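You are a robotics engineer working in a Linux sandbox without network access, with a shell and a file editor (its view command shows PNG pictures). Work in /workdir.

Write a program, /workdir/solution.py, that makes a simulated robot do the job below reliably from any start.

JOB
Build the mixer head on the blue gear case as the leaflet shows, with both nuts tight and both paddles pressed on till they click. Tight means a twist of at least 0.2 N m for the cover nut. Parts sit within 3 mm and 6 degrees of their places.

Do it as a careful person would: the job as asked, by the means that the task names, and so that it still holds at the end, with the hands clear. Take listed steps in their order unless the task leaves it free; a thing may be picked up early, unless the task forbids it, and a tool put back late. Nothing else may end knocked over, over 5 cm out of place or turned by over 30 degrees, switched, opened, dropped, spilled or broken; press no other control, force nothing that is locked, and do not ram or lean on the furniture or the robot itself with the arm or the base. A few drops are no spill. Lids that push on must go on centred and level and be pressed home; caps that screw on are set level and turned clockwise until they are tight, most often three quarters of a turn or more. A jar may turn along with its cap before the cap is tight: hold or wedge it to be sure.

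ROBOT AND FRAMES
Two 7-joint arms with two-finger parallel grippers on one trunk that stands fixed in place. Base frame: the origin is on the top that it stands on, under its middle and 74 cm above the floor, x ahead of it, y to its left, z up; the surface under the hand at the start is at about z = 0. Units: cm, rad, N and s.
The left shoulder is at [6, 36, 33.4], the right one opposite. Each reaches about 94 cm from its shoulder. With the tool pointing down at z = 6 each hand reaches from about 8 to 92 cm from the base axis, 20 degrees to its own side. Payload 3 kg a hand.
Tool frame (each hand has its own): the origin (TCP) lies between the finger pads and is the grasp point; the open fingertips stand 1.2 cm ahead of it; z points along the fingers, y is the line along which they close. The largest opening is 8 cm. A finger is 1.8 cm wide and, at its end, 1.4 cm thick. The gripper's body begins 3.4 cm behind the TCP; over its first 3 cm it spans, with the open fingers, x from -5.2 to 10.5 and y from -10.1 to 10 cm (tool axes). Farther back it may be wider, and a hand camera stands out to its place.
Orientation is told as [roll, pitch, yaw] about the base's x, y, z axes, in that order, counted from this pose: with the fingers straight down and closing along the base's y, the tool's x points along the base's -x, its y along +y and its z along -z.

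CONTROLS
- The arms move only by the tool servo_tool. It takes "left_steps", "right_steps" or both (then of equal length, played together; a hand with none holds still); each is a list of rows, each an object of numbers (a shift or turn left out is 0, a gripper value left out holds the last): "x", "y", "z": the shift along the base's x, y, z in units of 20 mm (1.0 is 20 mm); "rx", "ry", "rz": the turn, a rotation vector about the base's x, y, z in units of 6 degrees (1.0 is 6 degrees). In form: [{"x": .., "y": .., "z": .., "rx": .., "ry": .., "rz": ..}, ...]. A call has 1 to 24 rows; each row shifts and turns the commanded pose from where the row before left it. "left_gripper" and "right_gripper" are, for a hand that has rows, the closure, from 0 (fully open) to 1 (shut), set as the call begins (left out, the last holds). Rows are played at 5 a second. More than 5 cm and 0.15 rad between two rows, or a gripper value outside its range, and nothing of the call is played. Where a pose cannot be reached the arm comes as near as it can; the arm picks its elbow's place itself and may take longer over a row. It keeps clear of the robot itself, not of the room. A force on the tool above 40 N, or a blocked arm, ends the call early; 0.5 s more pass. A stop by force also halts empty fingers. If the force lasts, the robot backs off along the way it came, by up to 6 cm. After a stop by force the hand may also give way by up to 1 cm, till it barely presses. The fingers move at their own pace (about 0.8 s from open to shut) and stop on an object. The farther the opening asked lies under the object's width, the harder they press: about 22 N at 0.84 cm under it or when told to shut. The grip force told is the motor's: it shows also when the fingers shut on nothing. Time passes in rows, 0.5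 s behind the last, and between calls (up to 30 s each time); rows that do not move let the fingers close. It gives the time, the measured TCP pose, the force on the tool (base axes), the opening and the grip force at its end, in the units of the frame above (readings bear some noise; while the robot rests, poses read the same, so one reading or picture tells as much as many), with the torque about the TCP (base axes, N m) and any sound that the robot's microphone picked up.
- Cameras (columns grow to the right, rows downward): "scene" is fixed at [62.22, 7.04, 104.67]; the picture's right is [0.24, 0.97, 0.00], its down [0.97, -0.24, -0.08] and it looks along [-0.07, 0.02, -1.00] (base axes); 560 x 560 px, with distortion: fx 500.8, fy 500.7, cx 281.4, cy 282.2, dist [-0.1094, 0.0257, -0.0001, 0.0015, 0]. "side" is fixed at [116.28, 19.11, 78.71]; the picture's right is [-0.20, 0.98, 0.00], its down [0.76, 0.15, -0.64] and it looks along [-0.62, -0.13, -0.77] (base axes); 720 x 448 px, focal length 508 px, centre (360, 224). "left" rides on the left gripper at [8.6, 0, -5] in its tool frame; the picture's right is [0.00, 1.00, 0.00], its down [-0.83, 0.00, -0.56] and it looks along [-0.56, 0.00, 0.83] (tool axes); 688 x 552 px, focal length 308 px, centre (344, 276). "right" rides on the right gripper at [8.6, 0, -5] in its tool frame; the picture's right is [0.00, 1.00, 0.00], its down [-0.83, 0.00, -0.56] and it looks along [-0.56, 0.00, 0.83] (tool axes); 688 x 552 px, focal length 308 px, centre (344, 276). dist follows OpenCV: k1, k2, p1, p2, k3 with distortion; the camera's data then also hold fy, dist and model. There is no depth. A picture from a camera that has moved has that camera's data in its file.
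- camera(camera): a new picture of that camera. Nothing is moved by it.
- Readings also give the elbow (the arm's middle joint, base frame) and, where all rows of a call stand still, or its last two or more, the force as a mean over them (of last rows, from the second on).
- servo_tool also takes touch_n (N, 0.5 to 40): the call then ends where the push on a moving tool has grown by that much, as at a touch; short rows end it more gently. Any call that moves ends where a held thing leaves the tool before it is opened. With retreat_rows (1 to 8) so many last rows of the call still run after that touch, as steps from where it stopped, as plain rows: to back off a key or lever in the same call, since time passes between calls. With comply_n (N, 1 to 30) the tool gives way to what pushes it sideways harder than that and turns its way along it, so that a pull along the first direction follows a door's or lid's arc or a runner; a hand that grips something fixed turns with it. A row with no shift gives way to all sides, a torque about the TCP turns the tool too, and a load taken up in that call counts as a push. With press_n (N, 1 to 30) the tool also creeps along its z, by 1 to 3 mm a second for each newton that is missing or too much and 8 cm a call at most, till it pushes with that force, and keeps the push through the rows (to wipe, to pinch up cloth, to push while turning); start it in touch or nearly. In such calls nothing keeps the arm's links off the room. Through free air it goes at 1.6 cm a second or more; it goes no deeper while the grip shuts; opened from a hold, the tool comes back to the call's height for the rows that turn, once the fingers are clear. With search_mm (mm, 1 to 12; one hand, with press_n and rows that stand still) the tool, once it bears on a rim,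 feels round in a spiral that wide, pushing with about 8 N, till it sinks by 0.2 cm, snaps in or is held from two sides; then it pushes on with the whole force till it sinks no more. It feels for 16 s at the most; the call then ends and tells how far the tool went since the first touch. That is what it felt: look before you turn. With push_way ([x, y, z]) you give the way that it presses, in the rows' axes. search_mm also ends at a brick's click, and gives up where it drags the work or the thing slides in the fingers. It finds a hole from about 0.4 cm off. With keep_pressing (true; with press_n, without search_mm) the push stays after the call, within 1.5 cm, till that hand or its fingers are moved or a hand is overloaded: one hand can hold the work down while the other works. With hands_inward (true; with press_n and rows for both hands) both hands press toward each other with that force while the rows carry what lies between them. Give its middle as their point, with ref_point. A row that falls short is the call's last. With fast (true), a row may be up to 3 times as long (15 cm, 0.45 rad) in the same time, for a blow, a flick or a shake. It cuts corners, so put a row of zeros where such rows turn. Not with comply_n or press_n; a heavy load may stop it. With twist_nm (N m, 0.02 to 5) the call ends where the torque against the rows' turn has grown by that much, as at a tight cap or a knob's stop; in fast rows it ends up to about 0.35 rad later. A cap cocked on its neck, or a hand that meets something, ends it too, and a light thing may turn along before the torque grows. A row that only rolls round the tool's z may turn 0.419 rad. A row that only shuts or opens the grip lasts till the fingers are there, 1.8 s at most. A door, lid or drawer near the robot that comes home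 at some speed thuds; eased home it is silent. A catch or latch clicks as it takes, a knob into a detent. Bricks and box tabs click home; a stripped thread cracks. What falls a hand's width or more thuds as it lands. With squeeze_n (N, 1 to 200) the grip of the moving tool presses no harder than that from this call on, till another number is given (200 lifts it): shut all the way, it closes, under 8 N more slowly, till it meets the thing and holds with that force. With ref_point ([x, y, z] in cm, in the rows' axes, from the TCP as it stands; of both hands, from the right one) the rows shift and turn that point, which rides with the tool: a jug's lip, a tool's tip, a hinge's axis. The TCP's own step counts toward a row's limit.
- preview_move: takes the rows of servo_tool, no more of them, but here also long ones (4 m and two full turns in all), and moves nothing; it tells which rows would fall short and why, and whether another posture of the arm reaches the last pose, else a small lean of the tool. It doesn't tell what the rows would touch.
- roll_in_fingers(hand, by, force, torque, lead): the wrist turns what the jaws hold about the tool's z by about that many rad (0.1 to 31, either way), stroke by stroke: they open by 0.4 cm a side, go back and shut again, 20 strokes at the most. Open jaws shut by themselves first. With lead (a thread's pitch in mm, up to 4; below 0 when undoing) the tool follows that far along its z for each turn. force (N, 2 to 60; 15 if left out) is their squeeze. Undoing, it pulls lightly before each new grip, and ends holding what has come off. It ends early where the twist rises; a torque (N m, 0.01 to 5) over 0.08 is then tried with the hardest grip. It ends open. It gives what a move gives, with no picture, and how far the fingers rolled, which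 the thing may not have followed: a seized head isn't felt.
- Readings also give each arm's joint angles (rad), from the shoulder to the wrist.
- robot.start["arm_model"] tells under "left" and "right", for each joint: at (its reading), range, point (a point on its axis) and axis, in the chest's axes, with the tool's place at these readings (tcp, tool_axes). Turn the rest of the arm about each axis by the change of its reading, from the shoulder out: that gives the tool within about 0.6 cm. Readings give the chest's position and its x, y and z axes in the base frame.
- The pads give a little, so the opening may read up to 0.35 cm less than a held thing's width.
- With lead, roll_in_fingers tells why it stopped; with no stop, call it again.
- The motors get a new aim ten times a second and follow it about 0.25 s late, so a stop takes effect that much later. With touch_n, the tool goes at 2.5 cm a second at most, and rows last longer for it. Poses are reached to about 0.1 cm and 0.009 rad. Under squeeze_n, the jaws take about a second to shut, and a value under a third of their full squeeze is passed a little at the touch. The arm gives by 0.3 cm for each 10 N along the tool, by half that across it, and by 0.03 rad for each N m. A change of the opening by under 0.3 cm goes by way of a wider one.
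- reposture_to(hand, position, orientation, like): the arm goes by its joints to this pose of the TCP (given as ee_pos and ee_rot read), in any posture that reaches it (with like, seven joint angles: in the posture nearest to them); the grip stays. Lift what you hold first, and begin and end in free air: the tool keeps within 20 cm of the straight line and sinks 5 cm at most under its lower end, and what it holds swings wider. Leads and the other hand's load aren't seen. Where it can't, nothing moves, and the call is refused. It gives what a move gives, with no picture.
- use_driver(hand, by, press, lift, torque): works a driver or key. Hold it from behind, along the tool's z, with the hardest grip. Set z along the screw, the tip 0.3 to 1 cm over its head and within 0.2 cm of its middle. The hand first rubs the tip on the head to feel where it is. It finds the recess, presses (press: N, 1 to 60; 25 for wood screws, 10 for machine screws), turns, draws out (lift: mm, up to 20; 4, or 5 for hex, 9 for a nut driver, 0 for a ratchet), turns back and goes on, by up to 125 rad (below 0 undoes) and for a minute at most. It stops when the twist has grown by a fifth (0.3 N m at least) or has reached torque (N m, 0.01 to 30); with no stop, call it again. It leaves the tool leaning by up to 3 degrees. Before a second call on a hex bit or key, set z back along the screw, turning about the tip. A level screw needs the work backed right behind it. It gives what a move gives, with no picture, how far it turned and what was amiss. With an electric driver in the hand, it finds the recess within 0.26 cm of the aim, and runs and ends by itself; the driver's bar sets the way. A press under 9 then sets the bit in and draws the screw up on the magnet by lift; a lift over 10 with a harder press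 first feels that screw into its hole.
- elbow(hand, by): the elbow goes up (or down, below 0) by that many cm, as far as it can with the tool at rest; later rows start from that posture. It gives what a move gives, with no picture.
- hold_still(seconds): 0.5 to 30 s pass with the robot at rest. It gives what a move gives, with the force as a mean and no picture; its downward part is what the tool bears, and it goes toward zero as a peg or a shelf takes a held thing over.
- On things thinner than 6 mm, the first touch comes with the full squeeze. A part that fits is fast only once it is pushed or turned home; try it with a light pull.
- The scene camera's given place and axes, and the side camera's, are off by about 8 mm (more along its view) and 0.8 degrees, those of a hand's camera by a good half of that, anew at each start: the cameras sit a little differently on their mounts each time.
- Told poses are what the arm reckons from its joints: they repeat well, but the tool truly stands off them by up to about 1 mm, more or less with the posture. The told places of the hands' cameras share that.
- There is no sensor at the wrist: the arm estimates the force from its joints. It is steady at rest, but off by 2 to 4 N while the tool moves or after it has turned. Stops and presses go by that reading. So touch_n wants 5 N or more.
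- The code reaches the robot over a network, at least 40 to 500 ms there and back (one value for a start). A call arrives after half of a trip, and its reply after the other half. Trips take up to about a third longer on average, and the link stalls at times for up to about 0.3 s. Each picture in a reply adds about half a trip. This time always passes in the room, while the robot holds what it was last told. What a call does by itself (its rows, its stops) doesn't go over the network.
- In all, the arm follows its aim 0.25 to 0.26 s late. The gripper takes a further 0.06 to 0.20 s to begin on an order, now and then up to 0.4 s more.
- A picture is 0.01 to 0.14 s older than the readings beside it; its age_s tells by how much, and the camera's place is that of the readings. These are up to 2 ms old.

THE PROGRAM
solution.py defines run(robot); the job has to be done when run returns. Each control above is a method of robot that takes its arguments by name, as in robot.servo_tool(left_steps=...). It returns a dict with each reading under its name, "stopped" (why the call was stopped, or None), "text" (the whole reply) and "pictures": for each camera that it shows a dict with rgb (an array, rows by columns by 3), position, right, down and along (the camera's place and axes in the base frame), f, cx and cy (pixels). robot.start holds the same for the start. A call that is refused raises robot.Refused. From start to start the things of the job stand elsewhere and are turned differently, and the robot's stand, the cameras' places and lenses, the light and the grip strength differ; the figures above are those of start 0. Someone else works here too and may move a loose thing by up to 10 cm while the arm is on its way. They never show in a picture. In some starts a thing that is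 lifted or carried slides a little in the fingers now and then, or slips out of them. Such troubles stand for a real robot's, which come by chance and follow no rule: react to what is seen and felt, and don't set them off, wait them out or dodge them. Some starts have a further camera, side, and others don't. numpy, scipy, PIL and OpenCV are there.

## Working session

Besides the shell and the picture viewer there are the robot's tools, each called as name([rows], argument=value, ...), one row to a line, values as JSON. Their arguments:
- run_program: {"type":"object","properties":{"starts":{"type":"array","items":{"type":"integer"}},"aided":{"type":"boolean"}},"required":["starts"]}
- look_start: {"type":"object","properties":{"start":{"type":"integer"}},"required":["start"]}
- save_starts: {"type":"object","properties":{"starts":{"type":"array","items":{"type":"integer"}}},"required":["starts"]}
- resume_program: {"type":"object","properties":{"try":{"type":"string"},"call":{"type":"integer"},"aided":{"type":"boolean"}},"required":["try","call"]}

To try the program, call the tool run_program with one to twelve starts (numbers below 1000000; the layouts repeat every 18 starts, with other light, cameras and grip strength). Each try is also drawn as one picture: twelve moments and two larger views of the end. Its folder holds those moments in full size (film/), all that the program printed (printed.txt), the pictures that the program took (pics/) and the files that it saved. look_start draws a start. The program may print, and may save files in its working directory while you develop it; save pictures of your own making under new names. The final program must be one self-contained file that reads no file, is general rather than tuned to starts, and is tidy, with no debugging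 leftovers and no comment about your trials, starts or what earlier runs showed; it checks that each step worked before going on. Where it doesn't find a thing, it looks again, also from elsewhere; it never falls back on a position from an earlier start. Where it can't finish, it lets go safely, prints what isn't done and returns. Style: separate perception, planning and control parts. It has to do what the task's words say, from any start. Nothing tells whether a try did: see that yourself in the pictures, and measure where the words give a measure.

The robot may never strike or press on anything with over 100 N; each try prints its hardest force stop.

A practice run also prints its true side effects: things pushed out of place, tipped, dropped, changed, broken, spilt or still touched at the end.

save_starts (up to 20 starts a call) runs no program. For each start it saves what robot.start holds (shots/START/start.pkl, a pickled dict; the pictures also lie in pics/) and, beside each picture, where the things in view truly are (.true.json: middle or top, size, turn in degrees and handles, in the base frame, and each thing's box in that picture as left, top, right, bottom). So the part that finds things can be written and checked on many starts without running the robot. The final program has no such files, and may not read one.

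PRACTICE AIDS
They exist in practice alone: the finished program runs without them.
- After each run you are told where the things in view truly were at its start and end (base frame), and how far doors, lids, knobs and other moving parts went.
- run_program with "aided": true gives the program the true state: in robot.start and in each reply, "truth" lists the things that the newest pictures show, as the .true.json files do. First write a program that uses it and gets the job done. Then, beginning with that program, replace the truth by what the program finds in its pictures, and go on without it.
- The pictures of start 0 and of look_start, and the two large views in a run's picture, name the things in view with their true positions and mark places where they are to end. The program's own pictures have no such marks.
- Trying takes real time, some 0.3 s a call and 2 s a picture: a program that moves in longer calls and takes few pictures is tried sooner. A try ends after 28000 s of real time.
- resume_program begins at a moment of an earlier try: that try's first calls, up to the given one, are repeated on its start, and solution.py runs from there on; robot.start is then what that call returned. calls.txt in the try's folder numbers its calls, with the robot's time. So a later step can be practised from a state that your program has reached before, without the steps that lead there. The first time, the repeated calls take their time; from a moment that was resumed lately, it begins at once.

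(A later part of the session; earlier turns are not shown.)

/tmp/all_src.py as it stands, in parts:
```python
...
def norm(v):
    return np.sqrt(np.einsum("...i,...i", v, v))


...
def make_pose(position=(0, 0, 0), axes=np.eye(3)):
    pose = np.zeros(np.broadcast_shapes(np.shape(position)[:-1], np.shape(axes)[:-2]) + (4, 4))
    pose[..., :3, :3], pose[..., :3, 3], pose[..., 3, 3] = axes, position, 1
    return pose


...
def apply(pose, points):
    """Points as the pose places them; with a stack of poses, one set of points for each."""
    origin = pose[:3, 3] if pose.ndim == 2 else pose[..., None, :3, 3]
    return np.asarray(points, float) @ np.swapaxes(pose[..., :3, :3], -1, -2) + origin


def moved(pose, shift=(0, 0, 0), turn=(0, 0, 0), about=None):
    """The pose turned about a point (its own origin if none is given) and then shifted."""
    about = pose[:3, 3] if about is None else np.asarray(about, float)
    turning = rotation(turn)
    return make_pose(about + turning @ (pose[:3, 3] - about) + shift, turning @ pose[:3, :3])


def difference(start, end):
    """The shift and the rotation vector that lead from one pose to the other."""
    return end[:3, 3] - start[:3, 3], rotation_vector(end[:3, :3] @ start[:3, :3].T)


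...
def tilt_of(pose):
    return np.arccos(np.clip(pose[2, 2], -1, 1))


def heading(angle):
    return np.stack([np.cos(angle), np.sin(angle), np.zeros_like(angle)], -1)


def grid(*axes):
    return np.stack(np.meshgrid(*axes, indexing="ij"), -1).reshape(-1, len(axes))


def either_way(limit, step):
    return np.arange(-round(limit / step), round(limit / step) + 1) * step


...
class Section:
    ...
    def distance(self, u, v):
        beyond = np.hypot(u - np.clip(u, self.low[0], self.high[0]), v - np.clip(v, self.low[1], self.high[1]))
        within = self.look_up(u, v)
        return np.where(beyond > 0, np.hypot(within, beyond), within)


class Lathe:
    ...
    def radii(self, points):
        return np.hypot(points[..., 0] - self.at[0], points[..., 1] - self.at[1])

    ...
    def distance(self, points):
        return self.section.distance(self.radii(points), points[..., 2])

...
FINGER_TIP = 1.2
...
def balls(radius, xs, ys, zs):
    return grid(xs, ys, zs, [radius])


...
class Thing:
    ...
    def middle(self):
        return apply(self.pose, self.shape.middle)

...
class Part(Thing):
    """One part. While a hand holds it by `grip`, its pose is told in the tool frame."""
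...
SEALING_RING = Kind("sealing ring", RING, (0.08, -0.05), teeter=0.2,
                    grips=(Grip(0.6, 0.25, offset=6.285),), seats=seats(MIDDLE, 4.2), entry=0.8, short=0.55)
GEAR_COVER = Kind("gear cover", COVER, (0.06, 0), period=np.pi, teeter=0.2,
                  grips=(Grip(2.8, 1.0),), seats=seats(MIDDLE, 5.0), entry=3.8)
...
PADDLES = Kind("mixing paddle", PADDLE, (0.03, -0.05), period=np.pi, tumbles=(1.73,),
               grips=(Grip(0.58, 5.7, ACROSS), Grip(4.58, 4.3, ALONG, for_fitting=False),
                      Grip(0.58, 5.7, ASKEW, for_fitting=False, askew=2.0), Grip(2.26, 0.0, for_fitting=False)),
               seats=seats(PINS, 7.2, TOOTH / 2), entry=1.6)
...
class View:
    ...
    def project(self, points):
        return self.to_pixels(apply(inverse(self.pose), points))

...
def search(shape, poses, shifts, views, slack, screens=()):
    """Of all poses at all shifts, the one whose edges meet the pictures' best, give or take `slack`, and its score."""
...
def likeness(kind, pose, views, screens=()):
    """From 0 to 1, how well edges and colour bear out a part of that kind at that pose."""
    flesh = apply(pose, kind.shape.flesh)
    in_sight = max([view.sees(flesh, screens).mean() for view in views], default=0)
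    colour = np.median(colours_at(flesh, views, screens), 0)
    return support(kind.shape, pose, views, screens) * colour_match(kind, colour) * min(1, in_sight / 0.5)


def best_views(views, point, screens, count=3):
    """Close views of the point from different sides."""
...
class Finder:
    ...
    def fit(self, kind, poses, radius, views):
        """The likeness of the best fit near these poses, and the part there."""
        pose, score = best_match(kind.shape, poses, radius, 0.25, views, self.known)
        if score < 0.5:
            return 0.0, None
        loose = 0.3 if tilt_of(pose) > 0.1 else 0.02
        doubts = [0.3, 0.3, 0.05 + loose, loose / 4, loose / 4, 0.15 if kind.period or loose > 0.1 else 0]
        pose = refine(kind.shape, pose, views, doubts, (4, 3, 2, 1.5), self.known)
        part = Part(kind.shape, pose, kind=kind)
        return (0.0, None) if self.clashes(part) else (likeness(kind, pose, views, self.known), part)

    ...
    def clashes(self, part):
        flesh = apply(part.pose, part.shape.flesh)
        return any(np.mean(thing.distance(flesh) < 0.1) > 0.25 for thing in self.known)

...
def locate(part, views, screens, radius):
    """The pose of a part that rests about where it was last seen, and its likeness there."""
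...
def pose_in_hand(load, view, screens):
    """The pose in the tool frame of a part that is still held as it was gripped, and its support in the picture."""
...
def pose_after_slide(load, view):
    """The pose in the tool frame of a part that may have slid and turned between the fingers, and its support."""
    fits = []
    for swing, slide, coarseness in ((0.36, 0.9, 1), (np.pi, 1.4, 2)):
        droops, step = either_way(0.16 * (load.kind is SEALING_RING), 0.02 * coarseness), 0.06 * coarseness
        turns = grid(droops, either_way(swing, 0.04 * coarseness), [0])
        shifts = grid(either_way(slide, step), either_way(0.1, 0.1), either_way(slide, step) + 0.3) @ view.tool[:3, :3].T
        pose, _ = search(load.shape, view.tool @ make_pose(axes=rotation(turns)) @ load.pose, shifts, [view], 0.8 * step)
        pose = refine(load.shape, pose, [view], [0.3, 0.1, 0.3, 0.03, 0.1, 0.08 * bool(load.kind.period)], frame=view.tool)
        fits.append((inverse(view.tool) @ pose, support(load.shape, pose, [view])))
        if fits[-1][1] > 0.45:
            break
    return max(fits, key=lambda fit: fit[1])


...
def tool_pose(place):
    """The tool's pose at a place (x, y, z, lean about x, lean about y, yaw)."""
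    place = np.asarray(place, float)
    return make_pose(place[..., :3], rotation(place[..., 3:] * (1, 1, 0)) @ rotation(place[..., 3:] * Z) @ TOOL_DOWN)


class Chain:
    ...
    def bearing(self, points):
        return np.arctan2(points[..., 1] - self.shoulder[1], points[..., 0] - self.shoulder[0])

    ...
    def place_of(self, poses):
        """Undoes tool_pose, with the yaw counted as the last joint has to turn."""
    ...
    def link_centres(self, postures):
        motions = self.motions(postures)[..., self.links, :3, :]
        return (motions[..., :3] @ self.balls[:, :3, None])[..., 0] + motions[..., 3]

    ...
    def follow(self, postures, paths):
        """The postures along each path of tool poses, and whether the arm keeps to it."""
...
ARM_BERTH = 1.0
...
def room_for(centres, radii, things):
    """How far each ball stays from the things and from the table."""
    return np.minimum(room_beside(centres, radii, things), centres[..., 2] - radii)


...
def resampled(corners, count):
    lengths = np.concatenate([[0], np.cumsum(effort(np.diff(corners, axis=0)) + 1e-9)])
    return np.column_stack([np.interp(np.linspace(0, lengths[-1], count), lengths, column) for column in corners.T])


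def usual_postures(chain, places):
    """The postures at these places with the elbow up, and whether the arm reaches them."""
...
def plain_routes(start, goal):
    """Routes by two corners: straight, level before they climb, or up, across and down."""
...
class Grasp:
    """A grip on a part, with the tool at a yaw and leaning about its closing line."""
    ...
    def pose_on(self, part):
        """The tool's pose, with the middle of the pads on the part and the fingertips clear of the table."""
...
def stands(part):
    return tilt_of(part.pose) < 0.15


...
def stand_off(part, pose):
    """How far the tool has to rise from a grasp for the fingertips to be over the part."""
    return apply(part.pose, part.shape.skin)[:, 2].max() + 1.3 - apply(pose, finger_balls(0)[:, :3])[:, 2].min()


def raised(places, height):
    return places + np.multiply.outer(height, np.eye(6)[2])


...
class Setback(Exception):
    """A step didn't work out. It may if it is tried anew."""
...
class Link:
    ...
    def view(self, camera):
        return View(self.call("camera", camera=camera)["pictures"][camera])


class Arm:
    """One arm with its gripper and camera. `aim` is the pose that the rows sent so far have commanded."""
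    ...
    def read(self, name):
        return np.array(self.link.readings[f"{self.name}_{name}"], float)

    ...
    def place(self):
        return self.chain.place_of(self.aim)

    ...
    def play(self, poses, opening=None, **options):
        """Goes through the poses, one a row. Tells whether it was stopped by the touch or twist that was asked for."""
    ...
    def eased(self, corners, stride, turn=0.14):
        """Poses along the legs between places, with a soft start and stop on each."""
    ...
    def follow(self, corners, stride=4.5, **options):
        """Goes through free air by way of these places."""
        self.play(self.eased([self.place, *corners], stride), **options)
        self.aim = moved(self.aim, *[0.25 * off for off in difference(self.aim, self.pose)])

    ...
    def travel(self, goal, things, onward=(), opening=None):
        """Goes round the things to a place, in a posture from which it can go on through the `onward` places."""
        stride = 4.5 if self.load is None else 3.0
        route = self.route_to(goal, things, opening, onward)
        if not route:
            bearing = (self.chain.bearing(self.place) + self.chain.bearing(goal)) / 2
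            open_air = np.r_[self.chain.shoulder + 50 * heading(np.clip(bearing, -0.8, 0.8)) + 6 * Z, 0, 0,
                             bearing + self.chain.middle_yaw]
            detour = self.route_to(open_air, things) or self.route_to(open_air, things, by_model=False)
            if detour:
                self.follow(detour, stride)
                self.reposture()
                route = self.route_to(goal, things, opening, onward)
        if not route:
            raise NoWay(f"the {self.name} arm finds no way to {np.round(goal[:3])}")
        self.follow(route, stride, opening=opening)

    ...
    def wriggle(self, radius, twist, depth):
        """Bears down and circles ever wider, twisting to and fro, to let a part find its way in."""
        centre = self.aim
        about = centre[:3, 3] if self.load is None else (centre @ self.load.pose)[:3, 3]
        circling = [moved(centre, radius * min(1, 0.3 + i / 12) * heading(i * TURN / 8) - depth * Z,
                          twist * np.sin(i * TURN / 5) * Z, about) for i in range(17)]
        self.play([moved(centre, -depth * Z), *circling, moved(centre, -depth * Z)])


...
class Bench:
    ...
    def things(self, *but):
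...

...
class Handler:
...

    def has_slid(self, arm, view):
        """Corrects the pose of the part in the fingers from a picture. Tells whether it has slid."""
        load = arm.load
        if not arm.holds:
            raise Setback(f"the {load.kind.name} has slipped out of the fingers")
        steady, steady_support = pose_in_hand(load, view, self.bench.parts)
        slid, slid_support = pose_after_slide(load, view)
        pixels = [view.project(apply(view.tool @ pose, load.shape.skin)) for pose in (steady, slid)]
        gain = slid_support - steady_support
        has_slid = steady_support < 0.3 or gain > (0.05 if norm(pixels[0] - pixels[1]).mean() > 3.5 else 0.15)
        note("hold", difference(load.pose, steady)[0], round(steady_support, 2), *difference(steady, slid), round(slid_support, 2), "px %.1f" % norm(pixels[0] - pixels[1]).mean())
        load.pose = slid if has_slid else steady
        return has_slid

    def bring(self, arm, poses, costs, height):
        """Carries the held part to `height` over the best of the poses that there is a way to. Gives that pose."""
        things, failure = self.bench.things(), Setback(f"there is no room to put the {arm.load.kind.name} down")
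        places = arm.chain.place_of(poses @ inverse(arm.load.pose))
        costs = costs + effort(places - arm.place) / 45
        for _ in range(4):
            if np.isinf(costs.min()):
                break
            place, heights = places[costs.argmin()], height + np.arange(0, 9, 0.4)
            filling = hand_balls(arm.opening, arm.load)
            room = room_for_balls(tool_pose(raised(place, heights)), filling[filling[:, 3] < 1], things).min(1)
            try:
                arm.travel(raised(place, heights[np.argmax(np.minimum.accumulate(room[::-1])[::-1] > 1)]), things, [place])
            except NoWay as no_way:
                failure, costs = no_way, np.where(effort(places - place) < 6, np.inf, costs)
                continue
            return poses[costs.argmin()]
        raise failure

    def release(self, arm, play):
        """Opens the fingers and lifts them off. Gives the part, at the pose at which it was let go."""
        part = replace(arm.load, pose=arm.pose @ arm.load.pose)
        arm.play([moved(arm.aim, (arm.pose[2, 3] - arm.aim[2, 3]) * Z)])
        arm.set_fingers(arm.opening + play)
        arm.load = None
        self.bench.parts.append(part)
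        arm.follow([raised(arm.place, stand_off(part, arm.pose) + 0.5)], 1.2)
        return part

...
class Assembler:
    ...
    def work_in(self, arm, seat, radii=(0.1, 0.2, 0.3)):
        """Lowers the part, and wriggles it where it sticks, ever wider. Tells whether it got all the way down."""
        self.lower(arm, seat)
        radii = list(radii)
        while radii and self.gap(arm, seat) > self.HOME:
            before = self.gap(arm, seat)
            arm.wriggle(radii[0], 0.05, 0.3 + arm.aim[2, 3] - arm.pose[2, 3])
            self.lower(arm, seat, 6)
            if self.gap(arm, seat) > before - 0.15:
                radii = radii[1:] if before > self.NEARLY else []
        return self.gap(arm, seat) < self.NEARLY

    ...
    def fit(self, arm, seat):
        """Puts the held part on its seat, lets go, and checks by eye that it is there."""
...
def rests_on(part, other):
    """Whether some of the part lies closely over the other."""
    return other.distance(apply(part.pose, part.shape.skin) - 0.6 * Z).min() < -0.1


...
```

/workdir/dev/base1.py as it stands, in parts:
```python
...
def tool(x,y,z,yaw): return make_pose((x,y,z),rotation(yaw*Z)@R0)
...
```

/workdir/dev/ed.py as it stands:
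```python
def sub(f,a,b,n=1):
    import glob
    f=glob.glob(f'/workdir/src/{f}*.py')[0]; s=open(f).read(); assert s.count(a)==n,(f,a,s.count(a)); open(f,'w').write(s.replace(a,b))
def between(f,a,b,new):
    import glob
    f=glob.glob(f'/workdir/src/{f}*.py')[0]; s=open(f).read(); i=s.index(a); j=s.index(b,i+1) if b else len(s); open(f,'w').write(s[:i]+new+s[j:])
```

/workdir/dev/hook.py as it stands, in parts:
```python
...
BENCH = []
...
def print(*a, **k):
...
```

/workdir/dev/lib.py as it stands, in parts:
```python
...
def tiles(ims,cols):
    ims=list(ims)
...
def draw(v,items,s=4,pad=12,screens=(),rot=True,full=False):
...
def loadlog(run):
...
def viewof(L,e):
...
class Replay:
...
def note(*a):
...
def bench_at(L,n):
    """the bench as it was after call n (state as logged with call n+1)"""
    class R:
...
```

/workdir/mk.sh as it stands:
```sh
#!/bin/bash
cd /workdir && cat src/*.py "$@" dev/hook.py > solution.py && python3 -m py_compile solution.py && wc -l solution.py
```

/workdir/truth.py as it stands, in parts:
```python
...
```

View /tmp/o.png

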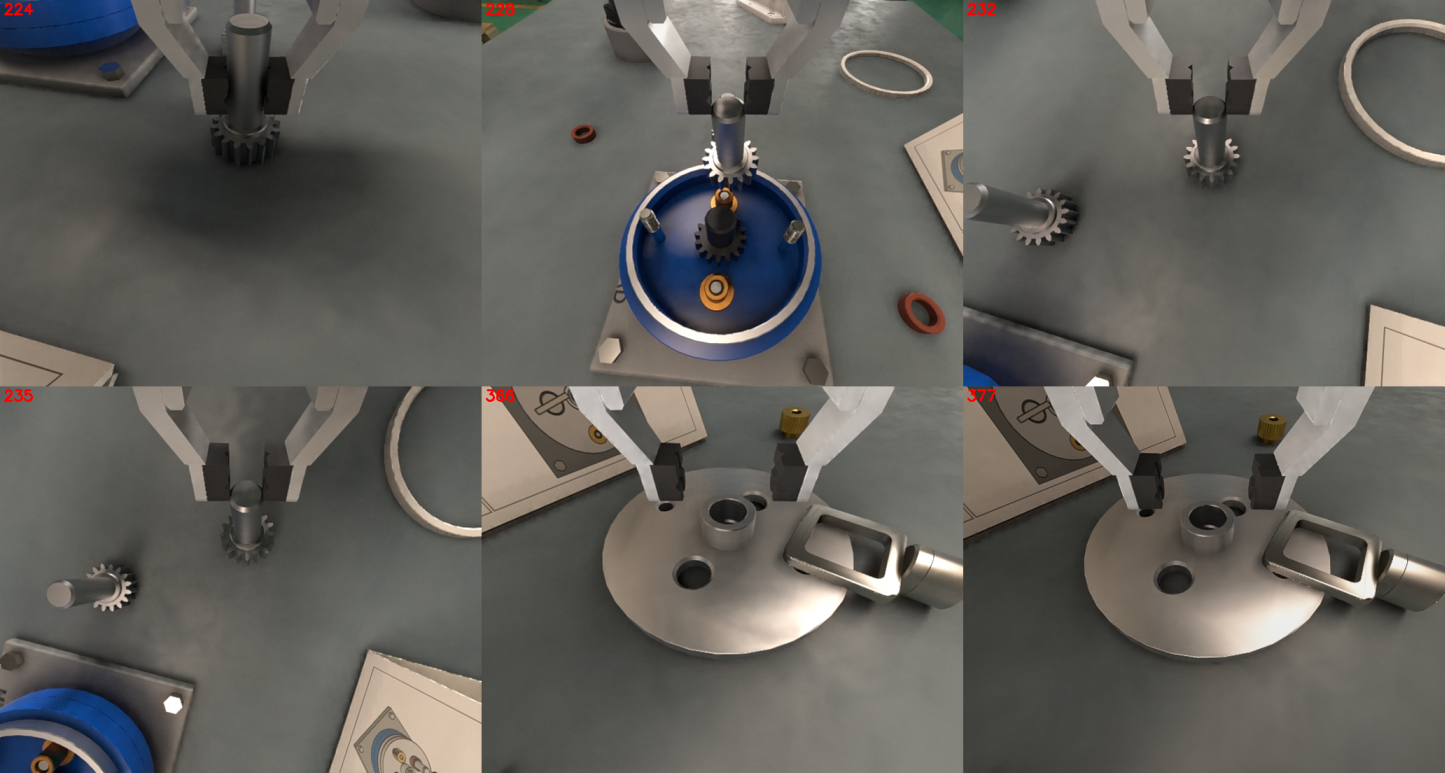

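```bash
cd /workdir && cat > /tmp/d3.py <<'E'
exec(open('/workdir/dev/lib.py').read())
L=loadlog('023_start3'); b=bench_at(L,361)
P=[p for p in b.parts if p.kind is PADDLES and not stands(p)][0]; C=[p for p in b.parts if p.kind is GEAR_COVER][0]
print(P.pose, C.distance(apply(P.pose,P.shape.skin)-.6*Z).min(), rests_on(P,C))
V=[viewof(L,e) for e in L['log'][:88] if e['pictures']]; V=[v for v in V if v.tool is not None]; bv=best_views(V,P.middle,b.things(P))
ims=[draw(v,[(P.shape,P.pose)],400) for v in bv]
pose,s=locate(P,bv,b.things(P),.5); print(tilt_of(pose),s,likeness(P.kind,P.pose,bv,b.things(P)))
ims+=[draw(v,[(P.shape,pose)],400) for v in bv]; cv2.imwrite('/tmp/o.png',tiles(ims,3))
L=loadlog('023_start4')
for n in range(243,258): e=L['log'][n-1]; print(n,e['control'],e['where'][-3:],e['readings']['right_ee_pos'],e['readings']['right_joint angles'])
b=bench_at(L,249); arm=b.arms[1]; R=[p for p in b.parts if p.kind is SEALING_RING][0]
g=Grasp(R.kind.grips[0],.785,.1745); place=arm.chain.place_of(g.pose_on(R)); goal=raised(place,10-place[2])
print(usual_postures(arm.chain,place[None]))
paths=np.array([resampled(r,60) for r in plain_routes(arm.place,goal)])[:3]; tail=np.tile(resampled(np.array([goal,place]),6),(3,1,1))
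q,k=arm.chain.follow(arm.read('joint angles'),tool_pose(np.concatenate([paths,tail],1))); print(q[:,-1],k, room_for(arm.chain.link_centres(q), arm.chain.balls[:, 3] + ARM_BERTH, b.things()).min(2)[:,-12:])
E
python3 /tmp/d3.py
```

```text
[[ -0.85   0.07   0.52  54.89]
 [  0.52   0.13   0.85 -30.81]
 [ -0.01   0.99  -0.14   1.59]
 [  0.     0.     0.     1.  ]] -0.07017988705057676 False
1.6136964537915013 0.6162948349328674 0.5235363169137504
243 camera ['look_at_case', 'look', 'view'] [40.66, -59.74, 42.4] [-0.618, -0.438, 0.014, 2.281, 0.007, 1.3, -0.778]
244 preview_move ['route_to', '<genexpr>', 'in_reach'] [40.66, -59.74, 42.4] [-0.618, -0.438, 0.014, 2.281, 0.007, 1.3, -0.778]
245 servo_tool ['travel', 'follow', 'play'] [40.66, -59.74, 42.4] [-0.618, -0.438, 0.014, 2.281, 0.007, 1.3, -0.778]
246 reposture_to ['approach', 'use', 'reposture'] [40.65, -59.75, 42.4] [-0.618, -0.438, 0.014, 2.281, 0.007, 1.3, -0.778]
247 preview_move ['route_to', '<genexpr>', 'in_reach'] [40.65, -59.75, 42.4] [-0.618, -0.438, 0.014, 2.281, 0.007, 1.3, -0.778]
248 servo_tool ['travel', 'follow', 'play'] [54.96, -46.23, 39.43] [-0.414, -0.185, 0.194, 2.114, 0.04, 1.211, -0.805]
249 reposture_to ['approach', 'travel', 'reposture'] [54.93, -46.25, 39.42] [-0.271, -0.183, 0.059, 2.115, 0.014, 1.211, -0.784]
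250 preview_move ['route_to', '<genexpr>', 'in_reach'] [54.93, -46.25, 39.42] [-0.271, -0.183, 0.059, 2.115, 0.014, 1.211, -0.784]
251 servo_tool ['travel', 'follow', 'play'] [56.07, -36.7, 39.44] [-0.171, -0.183, 0.148, 2.112, 0.026, 1.211, -0.798]
252 reposture_to ['approach', 'travel', 'reposture'] [56.06, -36.72, 39.46] [-0.077, -0.182, 0.059, 2.112, 0.01, 1.211, -0.785]
253 preview_move ['route_to', '<genexpr>', 'in_reach'] [56.06, -36.72, 39.46] [-0.077, -0.182, 0.059, 2.112, 0.01, 1.211, -0.785]
254 servo_tool ['travel', 'follow', 'play'] [79.99, -21.81, 10.6] [0.234, 1.052, -0.038, 0.979, -0.068, 1.257, -0.546]
255 camera ['approach', 'look', 'view'] [79.99, -21.81, 10.6] [0.234, 1.052, -0.038, 0.979, -0.068, 1.257, -0.546]
256 servo_tool ['approach', 'follow', 'play'] [79.99, -21.9, 3.05] [0.229, 1.192, -0.035, 0.918, -0.07, 1.178, -0.539]
257 camera ['approach', 'look', 'view'] [79.99, -21.9, 3.05] [0.229, 1.192, -0.035, 0.918, -0.07, 1.178, -0.539]
(array([[ 0.23,  1.23, -0.04,  0.88, -0.06,  1.17, -0.54]]), array([ True]))
[[ 0.13  1.24  0.15  0.88 -0.26  1.19 -0.48]
 [ 0.13  1.24  0.15  0.88 -0.26  1.19 -0.48]
 [ 0.13  1.24  0.15  0.88 -0.26  1.19 -0.48]] [ True  True  True] [[ 0.7   0.66  0.65  0.69  0.78  0.94  0.94  1.08  1.27  1.5   0.78 -0.39]
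 [ 0.7   0.66  0.65  0.69  0.78  0.94  0.94  1.08  1.27  1.5   0.78 -0.39]
 [ 0.7   0.66  0.65  0.69  0.78  0.94  0.94  1.08  1.27  1.5   0.78 -0.39]]
```

View /tmp/o.png

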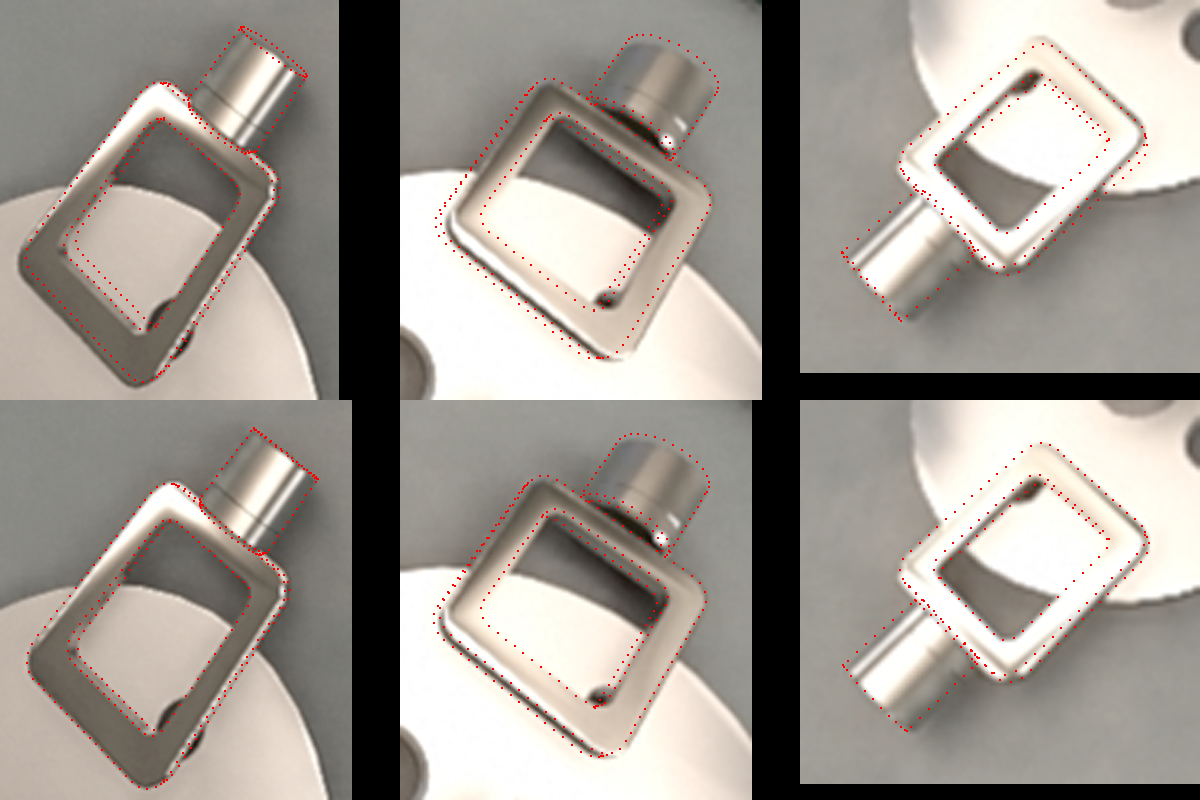

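```bash
cd /workdir && python3 - <<'E'
exec(open('dev/ed.py').read())
sub('90','''    return other.distance(apply(part.pose, part.shape.skin) - 0.6 * Z).min() < -0.1''',
'''    skin = apply(part.pose, part.shape.skin)
    under = min(other.distance(skin - depth * Z).min() for depth in (0.3, 0.6, 0.9))
    return under < -0.1 and (other.shape.span > part.shape.span or part.middle[2] > other.middle[2])''')
sub('40','''        part = Part(kind.shape, pose, kind=kind)
        return (0.0, None) if self.clashes(part) else (likeness(kind, pose, views, self.known), part)''',
'''        part, score = Part(kind.shape, pose, kind=kind), likeness(kind, pose, views, self.known)
        if loose > 0.1 and score > 0.3:
            part.pose, score = max((pose, score), locate(part, views, self.known, 0.5), key=lambda fit: fit[1])
        return (0.0, None) if self.clashes(part) else (score, part)''')
sub('70','''            bearing = (self.chain.bearing(self.place) + self.chain.bearing(goal)) / 2
            open_air = np.r_[self.chain.shoulder + 50 * heading(np.clip(bearing, -0.8, 0.8)) + 6 * Z, 0, 0,
                             bearing + self.chain.middle_yaw]
''','''            bearing = np.clip(self.chain.bearing(goal), -0.8, 0.8)
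            open_air = np.r_[self.chain.shoulder + 50 * heading(bearing) + 6 * Z, 0, 0, bearing + self.chain.middle_yaw]
''')
sub('70','''moved(centre, -depth * Z)])
''','''moved(centre, -depth * Z)], touch_n=25)
''')
sub('90','''            arm.wriggle(radii[0], 0.05, 0.3 + arm.aim[2, 3] - arm.pose[2, 3])''',
'''            arm.wriggle(min(radii[0], before / 3), 0.05 / (1 + arm.load.grip.offset), 0.3 + arm.aim[2, 3] - arm.pose[2, 3])''')
sub('45','''    for swing, slide, coarseness in ((0.36, 0.9, 1), (np.pi, 1.4, 2)):''','''    for swing, slide, drop, coarseness in ((0.36, 0.9, 1.2, 1), (np.pi, 1.4, 3.4, 2)):''')
sub('45','''either_way(slide, step) + 0.3)''','''np.arange(0.3 - slide, drop, step))''')
between('85','''    def has_slid(self''','''    def bring(''','''    def has_slid(self, arm, view):
        """Corrects the pose of the part in the fingers from a picture. Tells whether it has slid by much."""
        load, before = arm.load, arm.load.pose
        if not arm.holds:
            raise Setback(f"the {load.kind.name} has slipped out of the fingers")
        load.pose, steady_support = pose_in_hand(load, view, self.bench.parts)
        slid, slid_support = pose_after_slide(load, view)
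        pixels = [view.project(apply(view.tool @ pose, load.shape.skin)) for pose in (load.pose, slid)]
        margin = 0.05 if norm(pixels[0] - pixels[1]).mean() > 3.5 else 0.15
        note("hold", difference(before, load.pose)[0], round(steady_support, 2), *difference(before, slid), round(slid_support, 2), "px %.1f" % norm(pixels[0] - pixels[1]).mean())
        if steady_support > max(0.3, slid_support - margin):
            return False
        load.pose = slid
        return slid_support < 0.5 or norm(apply(slid, load.shape.skin) - apply(before, load.shape.skin)).max() > 0.25

''')
sub('85','''        arm.play([moved(arm.aim, (arm.pose[2, 3] - arm.aim[2, 3]) * Z)])''','''        arm.play([moved(arm.aim, (arm.pose[2, 3] - arm.aim[2, 3] + 0.06) * Z)])''')
sub('85','''        arm.follow([raised(arm.place, stand_off(part, arm.pose) + 0.5)], 1.2)
        return part''','''        above = raised(arm.place, stand_off(part, arm.pose) + 0.5)
        try:
            arm.follow([above], 1.2)
        except Setback:     # a finger that still touched the part ends the move as it comes off
            arm.follow([above], 1.2)
        return part''')
E
cat > dev/stress.py <<'E'


# ---- stress: drops
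import os
DICE = np.random.default_rng(int.from_bytes(os.urandom(4), 'big'))
DROPPED = {}
CHANCE = 0.6
_follow = Arm.follow
def _clumsy(self, corners, stride=4.5, **options):
    import traceback
    names = [f.name for f in traceback.extract_stack()]
    if self.load is not None and names[-2] == 'travel' and 'fit' in names:
        key = (self.load.kind.name, sum(p.fitted for p in BENCH[0].parts))
        if key not in DROPPED:
            DROPPED[key] = DICE.random() < CHANCE
            if DROPPED[key]:
                poses = self.eased([self.place, *corners], stride)
                i = int(DICE.integers(1, len(poses)))
                self.play(poses[:i])
                note('INJECT', self.load.kind.name, (self.pose @ self.load.pose)[:3, 3])
                try: self.play((poses[i:] + poses[-1:] * 3)[:3], self.opening + 1.5)
                except Setback: pass
                self.load.grip = replace(self.load.grip, width=20)
                raise Setback('injected drop')
    _follow(self, corners, stride, **options)
Arm.follow = _clumsy
E
cat > /tmp/d3.py <<'E'
exec(open('/workdir/dev/lib.py').read())
L=loadlog('023_start3')
for n in (228,):
    b=bench_at(L,n-1); arm=[a for a in b.arms if a.load][0]; v=viewof(L,L['log'][n-1]); t=time.time(); p,s=pose_after_slide(arm.load,v); print(difference(arm.load.pose,p),s,time.time()-t)
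# real slip-outs: where along the carry
for d in sorted(glob.glob('/workdir/runs/02[23]_start*')):
    try: L=loadlog(os.path.basename(d))
    except Exception: continue
    for i,e in enumerate(L['log']):
        if 'left the tool' in (e['readings'].get('stopped') or '') and e['control']=='servo_tool':
            h='left' if 'left_steps' in e['args'] else 'right'; ld=e['state']['loads'][h]
            print(os.path.basename(d),i+1,e['where'][-4:-1],ld and ld[0],e['readings']['stopped'][11:18],'of',len(e['args'][h+'_steps']),np.array(e['readings'][h+'_ee_pos']),'from case %.0f'%norm(e['readings'][h+'_ee_pos'][:2]-L['case'][:2,3]),e['readings'][h+'_gripper_width'])
E
python3 /tmp/d3.py
```

```text
(array([-1.03, -0.26,  3.23]), array([ 0.02, -0.17,  0.08])) 0.3971192485585254 0.8831777572631836
022_start1 247 ['bring', 'travel', 'follow'] gear cover row 9 ( of 18 [33.65 -6.39  6.04] from case 16 0.0
022_start12 464 ['bring', 'travel', 'follow'] mixing paddle row 9 ( of 17 [62.27 -1.65  8.84] from case 12 0.0
022_start12 487 ['bring', 'travel', 'follow'] mixing paddle row 1 ( of 13 [65.21 -0.18  3.97] from case 14 0.0
022_start15 251 ['bring', 'travel', 'follow'] planet gear row 9 ( of 9 [37.79  2.05 11.32] from case 3 0.0
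022_start15 452 ['bring', 'travel', 'follow'] cover nut row 18  of 19 [56.88  2.09  6.11] from case 16 0.0
022_start16 204 ['bring', 'travel', 'follow'] planet gear row 9 ( of 11 [47.97  2.1   9.53] from case 8 0.0
022_start16 472 ['bring', 'travel', 'follow'] shaft seal row 12  of 16 [ 77.82 -18.55  12.14] from case 30 0.0
022_start3 139 ['bring', 'travel', 'follow'] sun gear row 2 ( of 13 [20.52 -6.13 13.03] from case 18 0.0
022_start5 167 ['bring', 'travel', 'follow'] planet gear row 8 ( of 19 [35.02 -5.14  4.96] from case 13 0.0
022_start8 246 ['bring', 'travel', 'follow'] planet gear row 11  of 11 [44.2  -0.63 10.63] from case 4 0.0
023_start10 120 ['bring', 'travel', 'follow'] bronze bush row 1 ( of 22 [41.47 -8.3   3.13] from case 14 0.0
023_start10 471 ['bring', 'travel', 'follow'] shaft seal row 9 ( of 17 [ 68.59 -10.37   8.22] from case 21 0.0
023_start14 510 ['bring', 'travel', 'follow'] mixing paddle row 9 ( of 24 [ 68.44 -15.89  23.54] from case 33 0.0
023_start15 187 ['bring', 'travel', 'follow'] sun gear row 13  of 18 [32.97 -4.45 11.96] from case 10 0.0
023_start15 475 ['bring', 'travel', 'follow'] cover nut row 7 ( of 22 [56.97  2.12 14.72] from case 16 0.0
023_start15 535 ['bring', 'travel', 'follow'] cover nut row 1 ( of 15 [ 33.12 -16.99   3.27] from case 21 0.0
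023_start3 147 ['fit', 'release', 'follow'] None row 4 ( of 5 [ 39.68 -15.73   5.61] from case 3 2.18
023_start3 470 ['bring', 'travel', 'follow'] cover nut row 8 ( of 21 [ 59.14 -40.61   4.33] from case 35 0.0
023_start3 490 ['bring', 'travel', 'follow'] cover nut row 21  of 21 [ 48.19 -29.84   7.51] from case 20 0.0
023_start3 750 ['bring', 'travel', 'follow'] shaft seal row 10  of 12 [ 27.66 -13.34   9.49] from case 10 0.0
```

```bash
cd /workdir && python3 - <<'E'
exec(open('dev/ed.py').read())
between('45','''    fits = []
    for swing''','''        pose, _ = search(load.shape, view.tool @ make_pose(axes''','''    fits, to_fingertips = [], FINGER_TIP - 0.3 - apply(load.pose, load.shape.skin)[:, 2].min()
    for swing, slide, drop, coarseness in ((0.36, 0.9, 1.2, 1), (np.pi, 1.4, 3.5, 2)):
        droops, step = either_way(0.16 * (load.kind is SEALING_RING), 0.02 * coarseness), 0.06 * coarseness
        turns = grid(droops, either_way(swing, 0.04 * coarseness), [0])
        drops = np.arange(0.3 - slide, np.clip(to_fingertips, 0.6, drop), step)
        shifts = grid(either_way(slide, step), either_way(0.1, 0.1), drops) @ view.tool[:3, :3].T
''')
E
python3 /tmp/d3.py | head -1; ./mk.sh dev/stress.py
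```

```text
(array([-0.6 , -0.3 ,  2.77]), array([ 0.02, -0.16,  0.12])) 0.5056869428701964 0.8455677032470703
2290 solution.py
```

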